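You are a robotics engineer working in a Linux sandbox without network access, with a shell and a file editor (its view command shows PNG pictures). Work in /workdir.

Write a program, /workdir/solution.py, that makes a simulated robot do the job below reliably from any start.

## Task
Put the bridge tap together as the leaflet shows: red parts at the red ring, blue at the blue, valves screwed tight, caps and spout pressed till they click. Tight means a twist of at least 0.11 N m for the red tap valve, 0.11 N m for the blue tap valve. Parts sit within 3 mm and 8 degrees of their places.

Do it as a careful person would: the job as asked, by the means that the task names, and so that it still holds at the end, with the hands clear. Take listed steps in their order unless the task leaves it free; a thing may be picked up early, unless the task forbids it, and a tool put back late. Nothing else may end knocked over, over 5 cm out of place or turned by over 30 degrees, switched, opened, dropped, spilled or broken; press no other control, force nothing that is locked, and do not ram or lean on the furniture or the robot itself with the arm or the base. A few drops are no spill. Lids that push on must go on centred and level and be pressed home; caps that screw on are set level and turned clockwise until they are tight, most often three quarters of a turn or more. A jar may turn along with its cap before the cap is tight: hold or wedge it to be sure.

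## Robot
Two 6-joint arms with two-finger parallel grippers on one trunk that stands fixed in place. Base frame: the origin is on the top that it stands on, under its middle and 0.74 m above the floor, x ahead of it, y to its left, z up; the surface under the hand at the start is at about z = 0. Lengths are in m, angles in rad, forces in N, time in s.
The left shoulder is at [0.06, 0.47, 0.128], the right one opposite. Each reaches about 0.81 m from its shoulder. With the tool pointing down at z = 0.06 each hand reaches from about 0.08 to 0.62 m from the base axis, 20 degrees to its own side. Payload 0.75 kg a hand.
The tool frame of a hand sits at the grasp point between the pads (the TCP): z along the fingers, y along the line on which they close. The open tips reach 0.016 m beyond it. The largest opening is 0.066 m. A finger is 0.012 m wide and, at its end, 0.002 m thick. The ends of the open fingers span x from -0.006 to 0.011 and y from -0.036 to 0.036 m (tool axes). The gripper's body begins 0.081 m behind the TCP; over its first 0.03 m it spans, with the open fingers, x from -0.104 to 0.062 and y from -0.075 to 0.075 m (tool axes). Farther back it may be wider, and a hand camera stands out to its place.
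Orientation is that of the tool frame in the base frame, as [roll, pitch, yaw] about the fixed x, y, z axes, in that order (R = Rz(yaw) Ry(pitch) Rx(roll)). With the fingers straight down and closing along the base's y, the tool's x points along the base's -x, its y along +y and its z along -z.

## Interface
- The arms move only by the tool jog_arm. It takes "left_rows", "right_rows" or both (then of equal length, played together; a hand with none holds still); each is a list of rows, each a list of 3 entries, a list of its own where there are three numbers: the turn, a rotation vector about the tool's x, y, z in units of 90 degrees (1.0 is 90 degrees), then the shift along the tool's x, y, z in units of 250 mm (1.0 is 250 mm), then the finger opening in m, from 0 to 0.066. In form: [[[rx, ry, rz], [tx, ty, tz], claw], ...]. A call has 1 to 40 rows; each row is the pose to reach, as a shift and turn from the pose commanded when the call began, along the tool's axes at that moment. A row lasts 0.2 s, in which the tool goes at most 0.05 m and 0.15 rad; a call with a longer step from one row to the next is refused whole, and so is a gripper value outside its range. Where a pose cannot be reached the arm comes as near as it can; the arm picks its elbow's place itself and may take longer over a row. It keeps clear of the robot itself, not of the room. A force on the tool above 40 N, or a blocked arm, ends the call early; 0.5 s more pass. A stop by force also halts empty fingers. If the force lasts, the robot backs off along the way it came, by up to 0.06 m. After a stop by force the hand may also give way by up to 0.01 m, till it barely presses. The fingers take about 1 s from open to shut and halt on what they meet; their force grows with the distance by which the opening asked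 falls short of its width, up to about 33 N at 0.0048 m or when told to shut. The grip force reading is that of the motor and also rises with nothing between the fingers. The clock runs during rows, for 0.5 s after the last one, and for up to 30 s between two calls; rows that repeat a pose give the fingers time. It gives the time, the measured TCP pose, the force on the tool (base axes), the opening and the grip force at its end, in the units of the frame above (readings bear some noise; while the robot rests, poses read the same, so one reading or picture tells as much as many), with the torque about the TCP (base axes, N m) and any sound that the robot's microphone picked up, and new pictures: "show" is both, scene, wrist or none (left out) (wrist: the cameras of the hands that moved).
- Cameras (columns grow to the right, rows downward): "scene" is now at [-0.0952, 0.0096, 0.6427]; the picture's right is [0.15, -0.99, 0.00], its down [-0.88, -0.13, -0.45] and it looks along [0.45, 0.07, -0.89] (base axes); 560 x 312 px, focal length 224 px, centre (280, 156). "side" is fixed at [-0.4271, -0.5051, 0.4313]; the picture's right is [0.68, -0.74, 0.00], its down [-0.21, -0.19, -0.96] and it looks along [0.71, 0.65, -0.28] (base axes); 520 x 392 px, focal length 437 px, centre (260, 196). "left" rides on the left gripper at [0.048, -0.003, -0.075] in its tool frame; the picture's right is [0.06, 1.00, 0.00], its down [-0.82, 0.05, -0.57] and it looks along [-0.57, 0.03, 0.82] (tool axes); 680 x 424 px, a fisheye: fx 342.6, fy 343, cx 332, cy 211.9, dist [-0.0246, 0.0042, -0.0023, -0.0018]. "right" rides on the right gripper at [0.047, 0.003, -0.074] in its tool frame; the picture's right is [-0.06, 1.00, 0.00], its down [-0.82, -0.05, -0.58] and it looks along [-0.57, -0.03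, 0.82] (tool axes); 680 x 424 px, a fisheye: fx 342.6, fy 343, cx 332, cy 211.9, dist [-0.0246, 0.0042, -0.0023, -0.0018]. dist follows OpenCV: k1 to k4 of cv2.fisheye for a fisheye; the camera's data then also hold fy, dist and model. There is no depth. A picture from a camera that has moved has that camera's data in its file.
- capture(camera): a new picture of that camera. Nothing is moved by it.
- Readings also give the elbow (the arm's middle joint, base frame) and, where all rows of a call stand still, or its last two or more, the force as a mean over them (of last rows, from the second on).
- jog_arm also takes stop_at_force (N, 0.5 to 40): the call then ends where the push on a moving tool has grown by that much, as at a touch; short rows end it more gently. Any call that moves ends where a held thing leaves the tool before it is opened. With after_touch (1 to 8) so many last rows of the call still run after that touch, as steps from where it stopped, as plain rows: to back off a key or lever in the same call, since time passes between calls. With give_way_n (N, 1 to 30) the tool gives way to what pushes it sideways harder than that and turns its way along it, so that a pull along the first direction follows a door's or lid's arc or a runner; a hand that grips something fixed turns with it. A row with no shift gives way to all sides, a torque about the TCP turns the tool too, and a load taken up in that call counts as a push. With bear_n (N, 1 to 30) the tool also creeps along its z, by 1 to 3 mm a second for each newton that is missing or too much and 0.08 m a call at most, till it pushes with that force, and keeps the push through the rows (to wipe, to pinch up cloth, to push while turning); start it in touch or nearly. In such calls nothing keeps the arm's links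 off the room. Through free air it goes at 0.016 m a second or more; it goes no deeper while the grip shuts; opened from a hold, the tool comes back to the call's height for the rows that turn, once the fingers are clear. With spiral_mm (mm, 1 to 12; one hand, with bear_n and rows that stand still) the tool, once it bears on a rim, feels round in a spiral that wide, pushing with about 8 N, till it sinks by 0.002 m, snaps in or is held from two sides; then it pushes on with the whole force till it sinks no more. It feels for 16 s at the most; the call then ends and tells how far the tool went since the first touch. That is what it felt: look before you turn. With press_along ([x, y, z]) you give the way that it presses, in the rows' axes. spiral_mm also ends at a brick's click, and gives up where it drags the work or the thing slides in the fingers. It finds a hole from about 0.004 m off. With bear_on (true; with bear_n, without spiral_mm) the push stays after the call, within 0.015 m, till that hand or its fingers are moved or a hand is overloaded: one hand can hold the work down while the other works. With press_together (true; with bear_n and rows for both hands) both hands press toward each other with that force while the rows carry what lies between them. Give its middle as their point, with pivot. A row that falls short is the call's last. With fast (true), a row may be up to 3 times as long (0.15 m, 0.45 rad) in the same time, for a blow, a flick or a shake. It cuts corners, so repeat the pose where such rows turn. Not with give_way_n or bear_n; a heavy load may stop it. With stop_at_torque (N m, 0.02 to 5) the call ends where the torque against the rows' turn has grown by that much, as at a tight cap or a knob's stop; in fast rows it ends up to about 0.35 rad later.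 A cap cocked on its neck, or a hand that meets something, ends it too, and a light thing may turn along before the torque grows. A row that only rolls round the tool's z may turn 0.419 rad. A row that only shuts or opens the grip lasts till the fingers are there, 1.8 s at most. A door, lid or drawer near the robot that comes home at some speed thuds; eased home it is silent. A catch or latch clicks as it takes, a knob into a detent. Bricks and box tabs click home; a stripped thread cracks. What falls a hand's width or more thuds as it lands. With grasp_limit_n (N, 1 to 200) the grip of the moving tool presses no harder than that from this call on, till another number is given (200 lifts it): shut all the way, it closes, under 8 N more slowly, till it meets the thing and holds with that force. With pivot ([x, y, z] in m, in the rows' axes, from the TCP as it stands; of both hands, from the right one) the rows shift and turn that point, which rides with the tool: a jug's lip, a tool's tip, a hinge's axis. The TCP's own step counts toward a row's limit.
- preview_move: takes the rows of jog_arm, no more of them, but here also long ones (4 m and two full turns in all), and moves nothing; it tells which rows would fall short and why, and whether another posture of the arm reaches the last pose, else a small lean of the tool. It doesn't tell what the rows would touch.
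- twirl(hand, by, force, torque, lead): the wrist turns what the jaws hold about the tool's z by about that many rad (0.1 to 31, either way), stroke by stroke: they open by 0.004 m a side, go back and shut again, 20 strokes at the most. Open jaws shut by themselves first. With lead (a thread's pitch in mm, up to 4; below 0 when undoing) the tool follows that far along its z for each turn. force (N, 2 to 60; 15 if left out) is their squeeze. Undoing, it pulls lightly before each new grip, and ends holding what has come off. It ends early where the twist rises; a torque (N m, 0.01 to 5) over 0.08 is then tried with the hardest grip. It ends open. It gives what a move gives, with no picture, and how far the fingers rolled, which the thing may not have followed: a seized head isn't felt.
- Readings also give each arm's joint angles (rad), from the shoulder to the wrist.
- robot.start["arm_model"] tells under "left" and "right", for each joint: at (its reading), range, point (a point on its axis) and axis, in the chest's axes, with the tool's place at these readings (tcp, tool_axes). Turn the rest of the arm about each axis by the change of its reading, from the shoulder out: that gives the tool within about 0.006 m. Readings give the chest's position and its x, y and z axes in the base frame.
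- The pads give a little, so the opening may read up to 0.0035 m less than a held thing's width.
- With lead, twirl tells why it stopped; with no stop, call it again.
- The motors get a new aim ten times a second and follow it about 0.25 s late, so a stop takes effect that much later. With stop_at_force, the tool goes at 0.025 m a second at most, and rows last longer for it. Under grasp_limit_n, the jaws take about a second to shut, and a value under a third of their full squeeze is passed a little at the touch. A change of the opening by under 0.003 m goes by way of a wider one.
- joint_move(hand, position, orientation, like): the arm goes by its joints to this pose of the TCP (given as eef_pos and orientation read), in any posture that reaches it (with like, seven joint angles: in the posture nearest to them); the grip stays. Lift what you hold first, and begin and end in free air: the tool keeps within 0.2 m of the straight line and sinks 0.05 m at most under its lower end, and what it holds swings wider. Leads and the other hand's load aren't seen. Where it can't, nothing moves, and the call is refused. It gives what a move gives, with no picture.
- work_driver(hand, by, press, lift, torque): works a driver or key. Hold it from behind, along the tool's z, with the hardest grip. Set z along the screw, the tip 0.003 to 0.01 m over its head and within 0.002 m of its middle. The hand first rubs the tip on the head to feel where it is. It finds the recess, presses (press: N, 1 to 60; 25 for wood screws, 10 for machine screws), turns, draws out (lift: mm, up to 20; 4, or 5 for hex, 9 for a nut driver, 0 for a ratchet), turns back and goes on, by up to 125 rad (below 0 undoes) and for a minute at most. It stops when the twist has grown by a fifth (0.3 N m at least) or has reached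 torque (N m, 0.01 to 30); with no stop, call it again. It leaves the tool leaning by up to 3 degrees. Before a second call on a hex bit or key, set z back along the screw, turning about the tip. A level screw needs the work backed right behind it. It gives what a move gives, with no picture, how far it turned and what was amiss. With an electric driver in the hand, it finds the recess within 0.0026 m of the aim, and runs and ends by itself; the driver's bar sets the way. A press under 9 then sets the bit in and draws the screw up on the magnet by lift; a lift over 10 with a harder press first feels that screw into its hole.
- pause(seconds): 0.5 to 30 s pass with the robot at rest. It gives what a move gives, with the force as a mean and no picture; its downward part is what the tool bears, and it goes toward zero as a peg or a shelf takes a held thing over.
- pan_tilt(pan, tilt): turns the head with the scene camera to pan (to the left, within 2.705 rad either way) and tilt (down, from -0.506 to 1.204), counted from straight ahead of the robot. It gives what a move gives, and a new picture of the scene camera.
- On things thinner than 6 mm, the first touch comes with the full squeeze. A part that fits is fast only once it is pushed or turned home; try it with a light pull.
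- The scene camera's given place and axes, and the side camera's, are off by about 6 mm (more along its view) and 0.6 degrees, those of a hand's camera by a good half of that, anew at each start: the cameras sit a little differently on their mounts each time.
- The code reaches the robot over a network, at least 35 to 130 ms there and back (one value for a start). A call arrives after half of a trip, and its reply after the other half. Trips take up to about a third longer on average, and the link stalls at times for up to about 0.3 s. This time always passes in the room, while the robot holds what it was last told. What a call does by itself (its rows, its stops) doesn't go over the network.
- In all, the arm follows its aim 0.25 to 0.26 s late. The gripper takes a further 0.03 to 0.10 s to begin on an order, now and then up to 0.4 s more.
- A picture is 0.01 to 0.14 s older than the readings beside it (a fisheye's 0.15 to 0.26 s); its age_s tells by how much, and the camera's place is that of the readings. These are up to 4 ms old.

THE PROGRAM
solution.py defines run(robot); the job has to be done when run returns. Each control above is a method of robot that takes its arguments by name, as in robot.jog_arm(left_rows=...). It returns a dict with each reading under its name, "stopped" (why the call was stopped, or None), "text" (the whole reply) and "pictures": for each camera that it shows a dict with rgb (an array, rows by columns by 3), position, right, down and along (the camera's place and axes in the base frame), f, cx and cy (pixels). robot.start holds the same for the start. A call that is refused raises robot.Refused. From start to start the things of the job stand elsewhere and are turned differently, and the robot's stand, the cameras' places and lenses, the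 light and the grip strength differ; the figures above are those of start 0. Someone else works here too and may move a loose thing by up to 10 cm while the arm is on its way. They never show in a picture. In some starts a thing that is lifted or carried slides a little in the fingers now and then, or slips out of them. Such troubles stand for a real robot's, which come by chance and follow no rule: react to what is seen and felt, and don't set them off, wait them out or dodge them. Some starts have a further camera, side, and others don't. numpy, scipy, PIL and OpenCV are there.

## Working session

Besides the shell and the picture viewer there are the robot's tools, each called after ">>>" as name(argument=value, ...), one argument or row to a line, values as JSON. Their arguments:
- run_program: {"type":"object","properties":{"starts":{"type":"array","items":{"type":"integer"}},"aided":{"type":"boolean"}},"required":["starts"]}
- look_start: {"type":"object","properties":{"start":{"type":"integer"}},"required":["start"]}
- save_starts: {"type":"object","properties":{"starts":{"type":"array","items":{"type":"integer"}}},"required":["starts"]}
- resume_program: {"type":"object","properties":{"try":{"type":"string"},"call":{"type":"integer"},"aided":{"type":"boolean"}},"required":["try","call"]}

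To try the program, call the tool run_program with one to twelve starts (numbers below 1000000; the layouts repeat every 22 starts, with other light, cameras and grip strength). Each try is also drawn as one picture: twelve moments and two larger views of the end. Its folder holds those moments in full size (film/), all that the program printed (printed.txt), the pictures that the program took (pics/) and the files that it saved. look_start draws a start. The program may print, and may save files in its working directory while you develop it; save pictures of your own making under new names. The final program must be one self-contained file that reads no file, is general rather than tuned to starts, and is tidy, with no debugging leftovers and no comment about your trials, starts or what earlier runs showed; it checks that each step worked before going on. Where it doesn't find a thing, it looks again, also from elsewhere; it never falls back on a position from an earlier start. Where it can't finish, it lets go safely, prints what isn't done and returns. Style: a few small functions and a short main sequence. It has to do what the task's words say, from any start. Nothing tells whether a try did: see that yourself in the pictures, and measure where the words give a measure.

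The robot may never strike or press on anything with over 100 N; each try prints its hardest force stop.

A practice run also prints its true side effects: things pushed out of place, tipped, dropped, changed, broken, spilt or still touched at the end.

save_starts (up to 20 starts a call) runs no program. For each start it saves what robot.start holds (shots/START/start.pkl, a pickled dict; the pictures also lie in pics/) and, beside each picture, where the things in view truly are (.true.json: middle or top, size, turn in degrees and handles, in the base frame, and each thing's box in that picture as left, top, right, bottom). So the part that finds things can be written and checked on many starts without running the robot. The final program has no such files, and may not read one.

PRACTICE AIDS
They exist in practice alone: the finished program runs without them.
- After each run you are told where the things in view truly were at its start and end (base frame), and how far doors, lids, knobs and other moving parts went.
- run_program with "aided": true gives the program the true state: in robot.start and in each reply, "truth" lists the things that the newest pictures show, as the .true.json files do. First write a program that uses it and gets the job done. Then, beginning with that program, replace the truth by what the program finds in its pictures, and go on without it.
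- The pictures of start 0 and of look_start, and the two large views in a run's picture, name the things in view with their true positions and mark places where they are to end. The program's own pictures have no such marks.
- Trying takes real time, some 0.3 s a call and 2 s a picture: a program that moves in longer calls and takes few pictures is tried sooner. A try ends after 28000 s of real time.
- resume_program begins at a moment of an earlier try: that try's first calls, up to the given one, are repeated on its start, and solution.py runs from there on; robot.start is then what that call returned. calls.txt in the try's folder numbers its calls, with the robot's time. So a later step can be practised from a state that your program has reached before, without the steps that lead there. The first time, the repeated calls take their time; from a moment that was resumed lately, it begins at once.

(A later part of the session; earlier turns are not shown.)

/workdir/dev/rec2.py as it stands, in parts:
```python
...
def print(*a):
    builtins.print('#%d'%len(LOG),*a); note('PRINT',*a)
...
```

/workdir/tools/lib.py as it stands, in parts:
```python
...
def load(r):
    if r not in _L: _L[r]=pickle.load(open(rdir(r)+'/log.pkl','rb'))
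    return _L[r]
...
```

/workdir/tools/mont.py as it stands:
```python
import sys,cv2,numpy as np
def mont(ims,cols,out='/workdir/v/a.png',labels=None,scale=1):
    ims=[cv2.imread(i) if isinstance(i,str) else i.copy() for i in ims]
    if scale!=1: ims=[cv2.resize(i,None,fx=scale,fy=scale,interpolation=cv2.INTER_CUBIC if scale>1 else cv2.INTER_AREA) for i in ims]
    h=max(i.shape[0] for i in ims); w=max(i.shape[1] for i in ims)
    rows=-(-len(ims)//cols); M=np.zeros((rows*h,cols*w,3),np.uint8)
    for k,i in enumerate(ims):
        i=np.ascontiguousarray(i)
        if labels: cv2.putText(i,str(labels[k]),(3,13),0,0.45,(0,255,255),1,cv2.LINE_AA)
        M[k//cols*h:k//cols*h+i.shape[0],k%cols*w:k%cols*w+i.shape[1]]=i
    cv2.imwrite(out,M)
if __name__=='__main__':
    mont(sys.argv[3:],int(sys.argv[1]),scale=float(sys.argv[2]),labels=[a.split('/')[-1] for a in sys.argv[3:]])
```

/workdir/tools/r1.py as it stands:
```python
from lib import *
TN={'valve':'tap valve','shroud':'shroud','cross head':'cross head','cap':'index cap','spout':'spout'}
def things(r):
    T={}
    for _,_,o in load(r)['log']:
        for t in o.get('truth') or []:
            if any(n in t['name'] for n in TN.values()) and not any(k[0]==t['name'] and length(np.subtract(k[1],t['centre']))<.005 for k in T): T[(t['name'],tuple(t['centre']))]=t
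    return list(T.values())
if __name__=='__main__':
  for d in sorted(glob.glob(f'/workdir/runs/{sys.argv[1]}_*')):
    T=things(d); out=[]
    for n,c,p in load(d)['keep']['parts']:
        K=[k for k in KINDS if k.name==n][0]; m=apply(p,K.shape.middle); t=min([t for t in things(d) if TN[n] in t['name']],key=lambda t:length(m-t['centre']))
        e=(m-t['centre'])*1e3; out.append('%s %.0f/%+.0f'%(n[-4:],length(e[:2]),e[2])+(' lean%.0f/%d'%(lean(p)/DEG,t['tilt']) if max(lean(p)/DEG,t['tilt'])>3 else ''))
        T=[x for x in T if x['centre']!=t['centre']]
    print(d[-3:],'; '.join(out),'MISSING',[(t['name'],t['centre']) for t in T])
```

```bash
cd /workdir/tools; d=../runs/021_start49; grep -n "==" $d/out.txt | head -30; awk '/== screw_tight/{c++} c==1' $d/out.txt | head -48 | sed 's/  */ /g' | cut -c1-220
```

```text
9:== install blue valve
10:== survey 
95:== look_around 
239:== pick left valve [437.6 108.    6.8] lean 99.7@-44 yaw 135.1 grasp z33 az15 tilt130
246:== recover 
249:== install blue valve
250:== survey 
308:== look_around 
484:== pick left valve [443.1 103.7  -1.6] lean 0.5@-160 yaw -0.2 grasp z46 az15 tilt40
495:== thread_on 
515:== screw_tight 
574:== confirm 
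583:== install red valve
585:== pick left valve [495.4 276.3  -2.4] lean 0.9@-25 yaw 0.1 grasp z49 az-15 tilt10
597:== thread_on 
618:== screw_tight 
665:== confirm 
674:== install blue shroud
677:== pick left shroud [237.  358.7   8.4] lean 0.0@66 yaw -0.5 grasp z22 az-45 tilt30
684:== recover 
687:== install blue shroud
688:== survey 
736:== pick left shroud [237.8 358.9   8.4] lean 0.0@72 yaw -0.2 grasp z22 az-45 tilt30
743:== recover 
746:== install blue shroud
747:== survey 
795:== pick left shroud [238.2 358.8   8.4] lean 0.0@90 yaw 0.1 grasp z22 az-45 tilt30
802:== recover 
805:== install blue shroud
806:== survey 
== screw_tight 
 #459 t1422 l 20 [318.6 469.5 302.7] lag [ 1.7 -2. 0.9] F [ 8.9 -1. 4.6] Tz -0.02 w37.0 
 #460 t1427 r 22 [ 249.6 -111.8 163.2] lag [-0.7 -1.2 -0. ] F [ -3.8 -10.2 -2.7] Tz 0.0 w40.0 
 #461 capture R106 
 fit screw_tight BODY R106 q0.59 [255.9 -32.2 -0.4] lean 0.2@-177 yaw -94.6 chg [-3.6 -1. -0.5] [0.2 0. 0.3] TRUE d[ 0.7 -0.2 -0.3] yaw -94.0 tilt 0 z 0.0
 #462 t1429 r 5 [ 249.4 -107.9 132.7] lag [-0.1 -0.9 -0. ] F [0.5 1.3 4.3] Tz -0.01 w40.0 
 #463 t1431 r 5 [ 249.7 -107. 113.7] lag [0.2 0. 1. ] F [0.3 0.7 5.1] Tz 0.01 w40.0 
 #464 t1432 r 1 [ 248.4 -107.5 113.1] lag [-1.1 -0.5 0.3] F [ 0. -0.1 6.5] Tz -0.03 w24.0 
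 #465 t1436 r 16 {'stop_at_torque': 0.15} [ 251.4 -108.4 112.2] lag [ 1.9 -1.5 -0.6] F [-0.4 -2.9 3.3] Tz 0.07 w24.0 
 #466 t1438 r 1 [ 251.4 -108.4 112.2] lag [ 1.9 -1.5 -0.6] F [0.4 2.1 0.9] Tz 0.0 w40.0 
 #467 t1442 r 20 [ 248.9 -107.2 111.1] lag [-0.7 -0.3 -1.7] F [-2.8 -6. 0.3] Tz -0.01 w40.0 
 #468 t1443 r 1 [ 248.5 -107.7 110.9] lag [-1. -0.8 -1.9] F [-2.6 -4.9 1.4] Tz 0.02 w24.0 
 #469 t1448 r 16 {'stop_at_torque': 0.15} [ 251.1 -108.5 110.2] lag [ 1.6 -1.6 -2.6] F [1.7 2.2 5.5] Tz 0.02 w24.0 
 #470 t1450 r 1 [ 251.1 -108.5 110.2] lag [ 1.6 -1.6 -2.6] F [1.8 1.3 0.3] Tz 0.01 w40.0 
 #471 t1454 r 20 [ 248.5 -107.7 109.7] lag [-1. -0.8 -3.1] F [1.6 0.9 1.6] Tz -0.05 w40.0 
 #472 t1455 r 1 [ 248.4 -107.6 109.6] lag [-1.2 -0.7 -3.2] F [1.8 3.5 3.9] Tz -0.03 w24.0 
 #473 t1460 r 16 {'stop_at_torque': 0.15} [ 251.3 -108.3 109.4] lag [ 1.8 -1.4 -3.4] F [2.1 2.1 1.5] Tz 0.09 w23.9 
 #474 t1461 r 1 [ 249.6 -107.7 109.1] lag [ 0. -0.8 -3.7] F [ 0.7 1. -1. ] Tz 0.0 w39.9 
 #475 t1466 r 20 [ 248.5 -107.6 109. ] lag [-1.1 -0.6 -3.7] F [0.3 2.1 1.5] Tz -0.06 w39.9 
 #476 t1467 r 1 [ 248.4 -107.6 109. ] lag [-1.2 -0.6 -3.7] F [0.4 2. 1.2] Tz -0.01 w24.0 
 #477 t1472 r 16 {'stop_at_torque': 0.15} [ 251.4 -108.5 108.6] lag [ 1.9 -1.6 -4.1] F [1.9 1.7 0.2] Tz 0.08 w23.9 
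 #478 t1473 r 1 [ 249.5 -107.5 108.7] lag [-0.1 -0.6 -4. ] F [2.6 5.1 1.8] Tz 0.02 w39.9 
 #479 t1477 r 20 [ 248.9 -107.6 108.4] lag [-0.7 -0.7 -4.4] F [1.6 4.3 1.3] Tz -0.04 w39.9 
 #480 t1478 r 1 [ 248.6 -107.9 108.3] lag [-1. -1. -4.5] F [1.9 2.2 0.5] Tz -0.02 w23.9 
 #481 t1483 r 16 {'stop_at_torque': 0.15} [ 251.3 -108.5 107.8] lag [ 1.8 -1.5 -5. ] F [ 1.4 -0.2 -0.8] Tz 0.01 w23.9 
 #482 t1484 r 1 [ 249.6 -107.5 107.8] lag [ 0. -0.5 -5. ] F [ 1.9 2.6 -1.3] Tz 0.0 w39.9 
 #483 t1489 r 20 [ 248.4 -107.9 107.9] lag [-1.1 -0.9 -4.8] F [1.6 2.1 1.5] Tz -0.07 w39.9 
 #484 t1490 r 1 [ 248.4 -107.9 107.9] lag [-1.1 -0.9 -4.8] F [0.6 2.2 1. ] Tz -0.04 w23.9 
 #485 t1495 r 16 {'stop_at_torque': 0.15} [ 251.1 -108.7 107.6] lag [ 1.6 -1.7 -5.2] F [ 2.3 -0.4 -0.1] Tz 0.03 w23.9 
 #486 t1496 r 1 [ 249.4 -107.6 107.6] lag [-0.2 -0.6 -5.2] F [2.5 4. 1.5] Tz 0.03 w39.9 
 #487 t1500 r 20 [ 248.2 -108.3 107.5] lag [-1.3 -1.3 -5.2] F [-0.9 -2.6 -1.6] Tz -0.02 w39.9 
 #488 t1502 r 1 [ 248.6 -108.1 107.6] lag [-0.9 -1.1 -5.1] F [-0.8 -3.9 -0.7] Tz -0.01 w23.9 
 #489 t1506 r 16 {'stop_at_torque': 0.15} [ 250.8 -108.5 107.6] lag [ 1.3 -1.6 -5.1] F [-2. -5.4 -0.3] Tz 0.06 w23.8 
 #490 t1507 r 1 [ 249.7 -108.1 107.5] lag [ 0.2 -1.2 -5.2] F [ 0.8 0.7 -1. ] Tz 0.0 w39.8 
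 #491 t1511 r 20 [ 248.1 -108.4 107.4] lag [-1.4 -1.4 -5.3] F [-1.3 -2.8 -1.9] Tz -0.05 w39.8 
 #492 t1512 r 1 [ 248.7 -108.2 107.5] lag [-0.8 -1.3 -5.2] F [ 2.2 0.1 -0.5] Tz -0.02 w23.7 
 #493 t1516 r 16 {'stop_at_torque': 0.15} [ 250.6 -108.7 107.2] lag [ 1.1 -1.8 -5.6] F [-0.3 -1.4 -0.1] Tz 0.06 w23.6 
 #494 t1517 r 1 [ 248.5 -108.3 107.4] lag [-1. -1.3 -5.3] F [ 0.1 -0.3 -0.6] Tz -0.04 w39.6 
 #495 t1522 r 20 [ 248.3 -108.3 107.5] lag [-1.2 -1.3 -5.2] F [-0.1 -0.2 -0.3] Tz -0.04 w39.6 
 #496 t1523 r 1 [ 248.6 -108.2 107.6] lag [-0.9 -1.2 -5.1] F [-1.3 -4. 0. ] Tz -0.02 w23.6 
 #497 t1528 r 16 {'stop_at_torque': 0.15} [ 250.3 -108.6 107.2] lag [ 0.8 -1.6 -5.6] F [1.3 2. 1.5] Tz -0.03 w23.4 ['stopped in row 16 (right hand): the torque grew by the amount asked; the commanded pose is now the meas
 #498 t1533 r 13 {'stop_at_torque': 0.3} [ 251. -109. 107.4] lag [ 0.7 -0.4 0.2] F [-1. -2.8 0.4] Tz 0.2 w23.9 
 #499 t1534 r 1 [ 250.7 -108.8 107.5] lag [ 0.4 -0.2 0.3] F [ 0.1 -0.9 -0.7] Tz 0.07 w39.9 
 #500 t1538 r 21 [ 250.6 -104.2 121.1] lag [1.1 2.8 8.3] F [ 0.6 1.6 -5.5] Tz -0.05 w39.9 
 #501 t1540 r 1 [ 247.7 -106.9 121. ] lag [-1.8 0. 8.3] F [-1.5 -0.6 -0.5] Tz 0.0 w19.5 
 #502 t1542 r 16 {'stop_at_torque': 0.15} [ 248.3 -105.4 121. ] lag [-1.2 1.6 8.3] F [-0.9 0.9 0.8] Tz -0.11 w19.4 ['stopped in row 4 (right hand): the torque grew by the amount asked; the commanded pose is now the measu
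 #503 t1545 r 13 {'stop_at_torque': 0.3} [ 249.5 -105.4 122.5] lag [ 1.2 -0. 1.5] F [ 3.3 4.6 -14.3] Tz 0.12 w19.4 
 #504 t1546 r 1 [ 248.8 -105. 127.5] lag [0.5 0.4 6.5] F [ 0.4 1.8 -6.3] Tz 0.04 w40.3 
```

```bash
cd /workdir/tools; for s in 49 57; do d=../runs/021_start$s; grep -B1 -A1 "torque': 0.3\|torque grew" $d/out.txt | sed 's/  */ /g; s/the torque grew.*//; s/stop_at_//' | cut -c1-180 | head -40; ls $d; done; python3 - <<'E'
from lib import *
L=load('021_start49')['log']
for i in (493,497,498,499):
    print(i,L[i][2]['right_joint angles'],[ {k:v for k,v in t.items() if k not in('box','size','centre','foot_top_z','handles')} for t in L[i][2].get('truth') or [] if 'valve' in t['name']])
print([t for t in L[461][2]['truth'] if 'tap valve' in t['name']])
E
```

```text
 #496 t1523 r 1 [ 248.6 -108.2 107.6] lag [-0.9 -1.2 -5.1] F [-1.3 -4. 0. ] Tz -0.02 w23.6 
 #497 t1528 r 16 {'torque': 0.15} [ 250.3 -108.6 107.2] lag [ 0.8 -1.6 -5.6] F [1.3 2. 1.5] Tz -0.03 w23.4 ['stopped in row 16 (right hand): 
 #498 t1533 r 13 {'torque': 0.3} [ 251. -109. 107.4] lag [ 0.7 -0.4 0.2] F [-1. -2.8 0.4] Tz 0.2 w23.9 
 #499 t1534 r 1 [ 250.7 -108.8 107.5] lag [ 0.4 -0.2 0.3] F [ 0.1 -0.9 -0.7] Tz 0.07 w39.9 
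--
 #501 t1540 r 1 [ 247.7 -106.9 121. ] lag [-1.8 0. 8.3] F [-1.5 -0.6 -0.5] Tz 0.0 w19.5 
 #502 t1542 r 16 {'torque': 0.15} [ 248.3 -105.4 121. ] lag [-1.2 1.6 8.3] F [-0.9 0.9 0.8] Tz -0.11 w19.4 ['stopped in row 4 (right hand): 
 #503 t1545 r 13 {'torque': 0.3} [ 249.5 -105.4 122.5] lag [ 1.2 -0. 1.5] F [ 3.3 4.6 -14.3] Tz 0.12 w19.4 
 #504 t1546 r 1 [ 248.8 -105. 127.5] lag [0.5 0.4 6.5] F [ 0.4 1.8 -6.3] Tz 0.04 w40.3 
--
 #506 t1550 r 1 [ 248.9 -108.2 118.2] lag [-0.6 -1.3 5.5] F [-1.8 -3.6 4.6] Tz 0.02 w19.5 
 #507 t1552 r 16 {'torque': 0.15} [ 249. -107.1 117.9] lag [-0.5 -0.1 5.2] F [0.7 2.7 3. ] Tz -0.05 w19.4 ['stopped in row 5 (right hand): 
 #508 t1556 r 13 {'torque': 0.3} [ 249.6 -107.3 118. ] lag [ 0.6 -0.2 0.1] F [-0.7 -2.1 -4.5] Tz 0.02 w19.4 
 #509 t1557 r 1 [ 249.6 -106.9 118. ] lag [0.5 0.2 0.1] F [3.2 7.9 0.4] Tz 0.03 w40.4 
--
 #511 t1561 r 1 [ 248.4 -107.3 117.4] lag [-1.1 -0.4 4.7] F [-0.5 0.3 4.6] Tz -0.03 w19.6 
 #512 t1562 r 16 {'torque': 0.15} [ 248.9 -107.2 117.2] lag [-0.6 -0.2 4.5] F [-0.3 2.6 1.2] Tz -0.14 w19.4 ['stopped in row 5 (right hand): 
 #513 t1564 r 13 {'torque': 0.3} [ 248.9 -107. 117.3] lag [0. 0.2 0.1] F [0.9 2.1 0.6] Tz -0.06 w19.2 ['stopped in row 5 (right hand): 
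 #514 t1565 r 1 [ 248.5 -107.7 117.3] lag [-0.4 -0.7 0. ] F [-2.3 -3.8 -3.9] Tz -0.03 w35.2 
--
 #585 t1726 l 1 [259.5 42.8 107.8] lag [-1.2 0.4 -5.1] F [-1.4 2.8 0.6] Tz -0.03 w21.1 
 #586 t1728 l 16 {'torque': 0.15} [259.4 43.1 107.7] lag [-1.4 0.7 -5.2] F [-1.7 5. 0.6] Tz -0.24 w21.1 ['stopped in row 3 (left hand): 
 #587 t1729 l 13 {'torque': 0.3} [259.6 43.1 107.8] lag [ 0.2 -0. 0.1] F [-1.4 2.9 0.2] Tz -0.03 w21.1 ['stopped in row 5 (left hand): 
 #588 t1730 l 1 [259.5 43.7 107.8] lag [-0.1 0.6 -0. ] F [ 0. 1.4 -2.5] Tz -0.01 w37.1 
calls.txt
film
film.png
log.pkl
out.txt
pics
printed.txt
solution.py
 #370 t1269 r 1 [196.4 -60.5 105.7] lag [ 0.1 -1.5 -7.2] F [-1.5 -4.6 -1. ] Tz -0.01 w21.0 
 #371 t1274 r 16 {'torque': 0.15} [196. -59. 105.6] lag [-0.3 0.1 -7.4] F [-0.6 0.2 -0.3] Tz -0.01 w21.0 ['stopped in row 16 (right hand): 
 #372 t1275 r 13 {'torque': 0.3} [195.8 -58.8 105.6] lag [-0.2 0.2 0. ] F [0.1 0.1 0.6] Tz -0.16 w21.1 ['stopped in row 4 (right hand): 
 #373 t1276 r 1 [195.8 -59.3 105.7] lag [ 0. -0.5 0.1] F [ 0.9 2. -0.7] Tz 0.0 w37.1 
--
 #440 t1429 l 1 [294.6 53.6 107.7] lag [-0.7 1.1 -6.6] F [-3.5 6. 0.6] Tz -0.03 w23.8 
 #441 t1434 l 16 {'torque': 0.15} [295. 54.5 107.4] lag [-0.4 2. -6.9] F [-0.5 2.3 0. ] Tz 0.11 w23.5 ['stopped in row 16 (left hand): 
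 #442 t1436 l 13 {'torque': 0.3} [295.1 55. 107.5] lag [0.1 0.5 0.1] F [-1. 1.9 0.6] Tz -0.06 w23.5 ['stopped in row 7 (left hand): 
 #443 t1437 l 1 [295.4 54.8 107.5] lag [ 0.3 -0.2 0. ] F [ 4.2 -6.6 0.2] Tz 0.0 w39.5 
calls.txt
film
film.png
log.pkl
out.txt
pics
printed.txt
solution.py
493 [1.105, 0.246, 0.0, 1.663, -0.028, 1.232, 0.853] [{'name': 'valve shroud', 'yaw': 139.0, 'tilt': 0}, {'name': 'valve shroud', 'yaw': 162.0, 'tilt': 0}, {'name': 'red tap valve', 'yaw': 138.0, 'tilt': 0}, {'name': 'blue tap valve', 'yaw': -175.0, 'tilt': 0}]
497 [1.107, 0.246, 0.0, 1.665, -0.03, 1.232, 0.677] [{'name': 'valve shroud', 'yaw': 139.0, 'tilt': 0}, {'name': 'valve shroud', 'yaw': 162.0, 'tilt': 0}, {'name': 'red tap valve', 'yaw': 138.0, 'tilt': 0}, {'name': 'blue tap valve', 'yaw': 72.0, 'tilt': 0}]
498 [1.105, 0.246, 0.0, 1.663, -0.03, 1.232, 1.054] [{'name': 'valve shroud', 'yaw': 139.0, 'tilt': 0}, {'name': 'valve shroud', 'yaw': 162.0, 'tilt': 0}, {'name': 'red tap valve', 'yaw': 138.0, 'tilt': 0}, {'name': 'blue tap valve', 'yaw': 72.0, 'tilt': 0}]
499 [1.105, 0.246, 0.0, 1.663, -0.028, 1.232, 1.066] [{'name': 'valve shroud', 'yaw': 139.0, 'tilt': 0}, {'name': 'valve shroud', 'yaw': 162.0, 'tilt': 0}, {'name': 'red tap valve', 'yaw': 138.0, 'tilt': 0}, {'name': 'blue tap valve', 'yaw': 72.0, 'tilt': 0}]
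[{'name': 'red tap valve', 'centre': [0.497, 0.277, 0.041], 'size': [0.022, 0.025, 0.082], 'yaw': 138.0, 'tilt': 0, 'foot_top_z': [0.0, 0.082]}, {'name': 'blue tap valve', 'centre': [0.25, -0.107, 0.104], 'size': [0.022, 0.025, 0.082], 'yaw': 72.0, 'tilt': 0, 'foot_top_z': [0.064, 0.145]}]
```

```bash
cd /workdir/tools; cat r4.py; cat r2.py; cat g1.py
```

```text
from r1 import *
R=pickle.load(open('/tmp/r2.pkl','rb'))
for ex in (0,.5,1,1.5):
  for bonus in (1.05,1.15,1.25):
    M=[]
    for c,m,i,F in R:
        t=c[4]
        if not F: continue
        S=[(e*q**ex*(bonus if l<6 else 1),TN[n] in t['name'] and abs(l-t['tilt'])<10) for n,l,q,e,_ in F]
        M.append((round(float(max([s for s,ok in S if ok]+[1])/max([s for s,ok in S if not ok]+[1])),2),c[0][-2:]+c[1]+t['name'][-3:]+str(t['tilt'])))
    print(ex,bonus,*sorted(M)[:5])
# offline two-view recognition over all consecutive view pairs aimed at a true part
from r1 import *
import lib,time
from multiprocessing import Pool
def cases(d):
    V=load(d)['views']; ids=[i for i in V if i[0]!='S' and int(i[1:])>7]; out=[]
    for a,b in zip(ids[::2],ids[1::2]):
        call=V[b][0]['call']; M=load(d)['keep']['mount'][a[0]=='R']; tool=V[a][1]@inverse(M)
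        aim=origin(tool)+tool[:3,2]*(.02-tool[2,3])/tool[2,2]
        if int(d.split('/')[-1][:3])>22: aim=aim-.02*tool[:3,0]
        T=[t for t in load(d)['log'][call][2]['truth'] if any(n in t['name'] for n in TN.values())]
        if not T: continue
        t=min(T,key=lambda t:length((aim-t['centre'])[:2]))
        if length((aim-t['centre'])[:2])<.045: out.append((d,a,b,aim,t))
    return out
L0=lib.likeness
def work(c):
    d,a,b,aim,t=c; vs=[getview(d,a),getview(d,b)]; F=[]; t0=time.process_time()
    def lk(fit,spots): e=L0(fit,spots); F.append((e,fit)); return e
    lib.likeness=lk
    pair,place=same_spot(*map(spots_in,vs),aim)
    if not pair: return c,None,'nopair',[]
    p=recognise(pair,place[2]); F.sort(key=lambda f:-f[0]); name=lambda f:[k.name for k in KINDS if k.shape is f.shape][0]
    right=lambda n,pose:TN[n] in t['name'] and abs(lean(pose)/DEG-t['tilt'])<10
    ok=p and right(p.kind.name,p.pose) and length(p.middle-t['centre'])<.016
    g=max([e for e,f in F if right(name(f),f.pose)]+[1]); w=max([e for e,f in F if not right(name(f),f.pose)]+[1])
    info='%s h%.0f %s margin %.2f cpu%.1f '%('ok ' if ok else 'BAD',place[2]*1e3,p and (p.middle-t['centre'])*1e3,g/w,time.process_time()-t0)+' '.join('|%s %d q%.2f e%d'%(name(f)[-4:],lean(f.pose)/DEG,f.quality,e) for e,f in F[:4])
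    return c,(g/w if ok else 0),info,[(name(f),lean(f.pose)/DEG,f.quality,e,[f.contour(v)[0] for v in vs]) for e,f in F]
if __name__=='__main__':
    C=[c for d in sorted(glob.glob(f'/workdir/runs/{sys.argv[1]}*')) for c in cases(d) if len(sys.argv)<3 or any(w in c[4]['name'] for w in sys.argv[2].split(','))]
    with Pool(2) as p: R=p.map(work,C,1)
    pickle.dump(R,open('/tmp/r2.pkl','wb')); R.sort(key=lambda r:r[1] or 0); print(len(R),'cases')
    for c,m,info,_ in R[:14]: print(c[0][-2:],c[1],c[4]['name'],c[4]['tilt'],info)
from lib import *
import time
from multiprocessing import Pool
def truth(s):
    T={}
    for f in glob.glob(f'/workdir/shots/{s}/pics/*.true.json')+glob.glob(f'/workdir/shots/{s+22}/pics/*.true.json'):
        for t in json.load(open(f))['things']:
            if 'size' in t and not any(k[0]==t['name'] and length(np.subtract(k[1],t['centre']))<.045 for k in T): T[(t['name'],tuple(t['centre']))]=t
    return list(T.values())
def make(s):
    class R: start=pickle.load(open(f'/workdir/shots/{s}/start.pkl','rb'))
    B=Bench(R); rng=np.random.default_rng(s)
    for t in truth(s):
        n=t['name']; c=np.array(t['centre']); y=t['yaw']*DEG
        if 'body' in n: B.state[18:]=*c[:2],y
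        elif 'board' in n and t['size'][2]<.05: B.fixtures[BOARD]=on_table(*c[:2],y)
        elif 'leaflet' in n: B.walls=apply(on_table(*c[:2],y),lattice((-.21,-.096,0),(.42,-.06,.27),.012))
        elif 'spout' in n: P=frame([*c[:2],.014],y*UP)@frame([0,.0535,0]); B.fixtures[STAND]=P; B.parts.append(Part(SPOUTS,'grey',P))
        else:
            for k,K in (('tap valve',VALVES),('shroud',SHROUDS),('head',HEADS),('index',CAPS)):
                if k in n:
                    b=rng.uniform(0,6.3); P=frame(c,b*UP)@about('y',t['tilt']*DEG)@about('z',(y-b+np.pi/4)*(K is HEADS))@frame(-K.shape.middle)
                    B.parts.append(Part(K,n.split()[0] if K.coloured else 'grey',P))
    return B
def work(s):
    B=make(s); out=[]; t0=time.time()
    for K,col,pl in STEPS:
        ps=[p for p in B.parts if p.kind is K and p.colour in(col,'grey')]
        if not ps: out.append('-'); continue
        for _ in range(3):
            c,p,a,g,rest=min((plan(B,p,pl) for p in ps),key=lambda w:w[0])
            out.append('%s%s%.0f/t%.0f'%(K.name[0] if K is not HEADS else 'h',a.name[0].upper(),c,180-lean(g)/DEG)+('z%.0faz%.0f'%(g[2,3]*1e3,bearing(g[:,1])/DEG-90) if K is SPOUTS else '')+('>%.0f'%(lean(rest)/DEG) if rest is not None else ''))
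            if rest is None: break
            p.pose=rest
        B.parts.remove(p); B.tap=Shape(B.tap.tubes+[t.moved(raised(pl@K.seats[0],-.006*(K is VALVES))) for t in K.shape.tubes],BODY.boxes)
    print(s,*out,'%.0fs'%(time.time()-t0),flush=True)
if __name__=='__main__':
    with Pool(2) as p: p.map(work,eval(sys.argv[1]),1)
```

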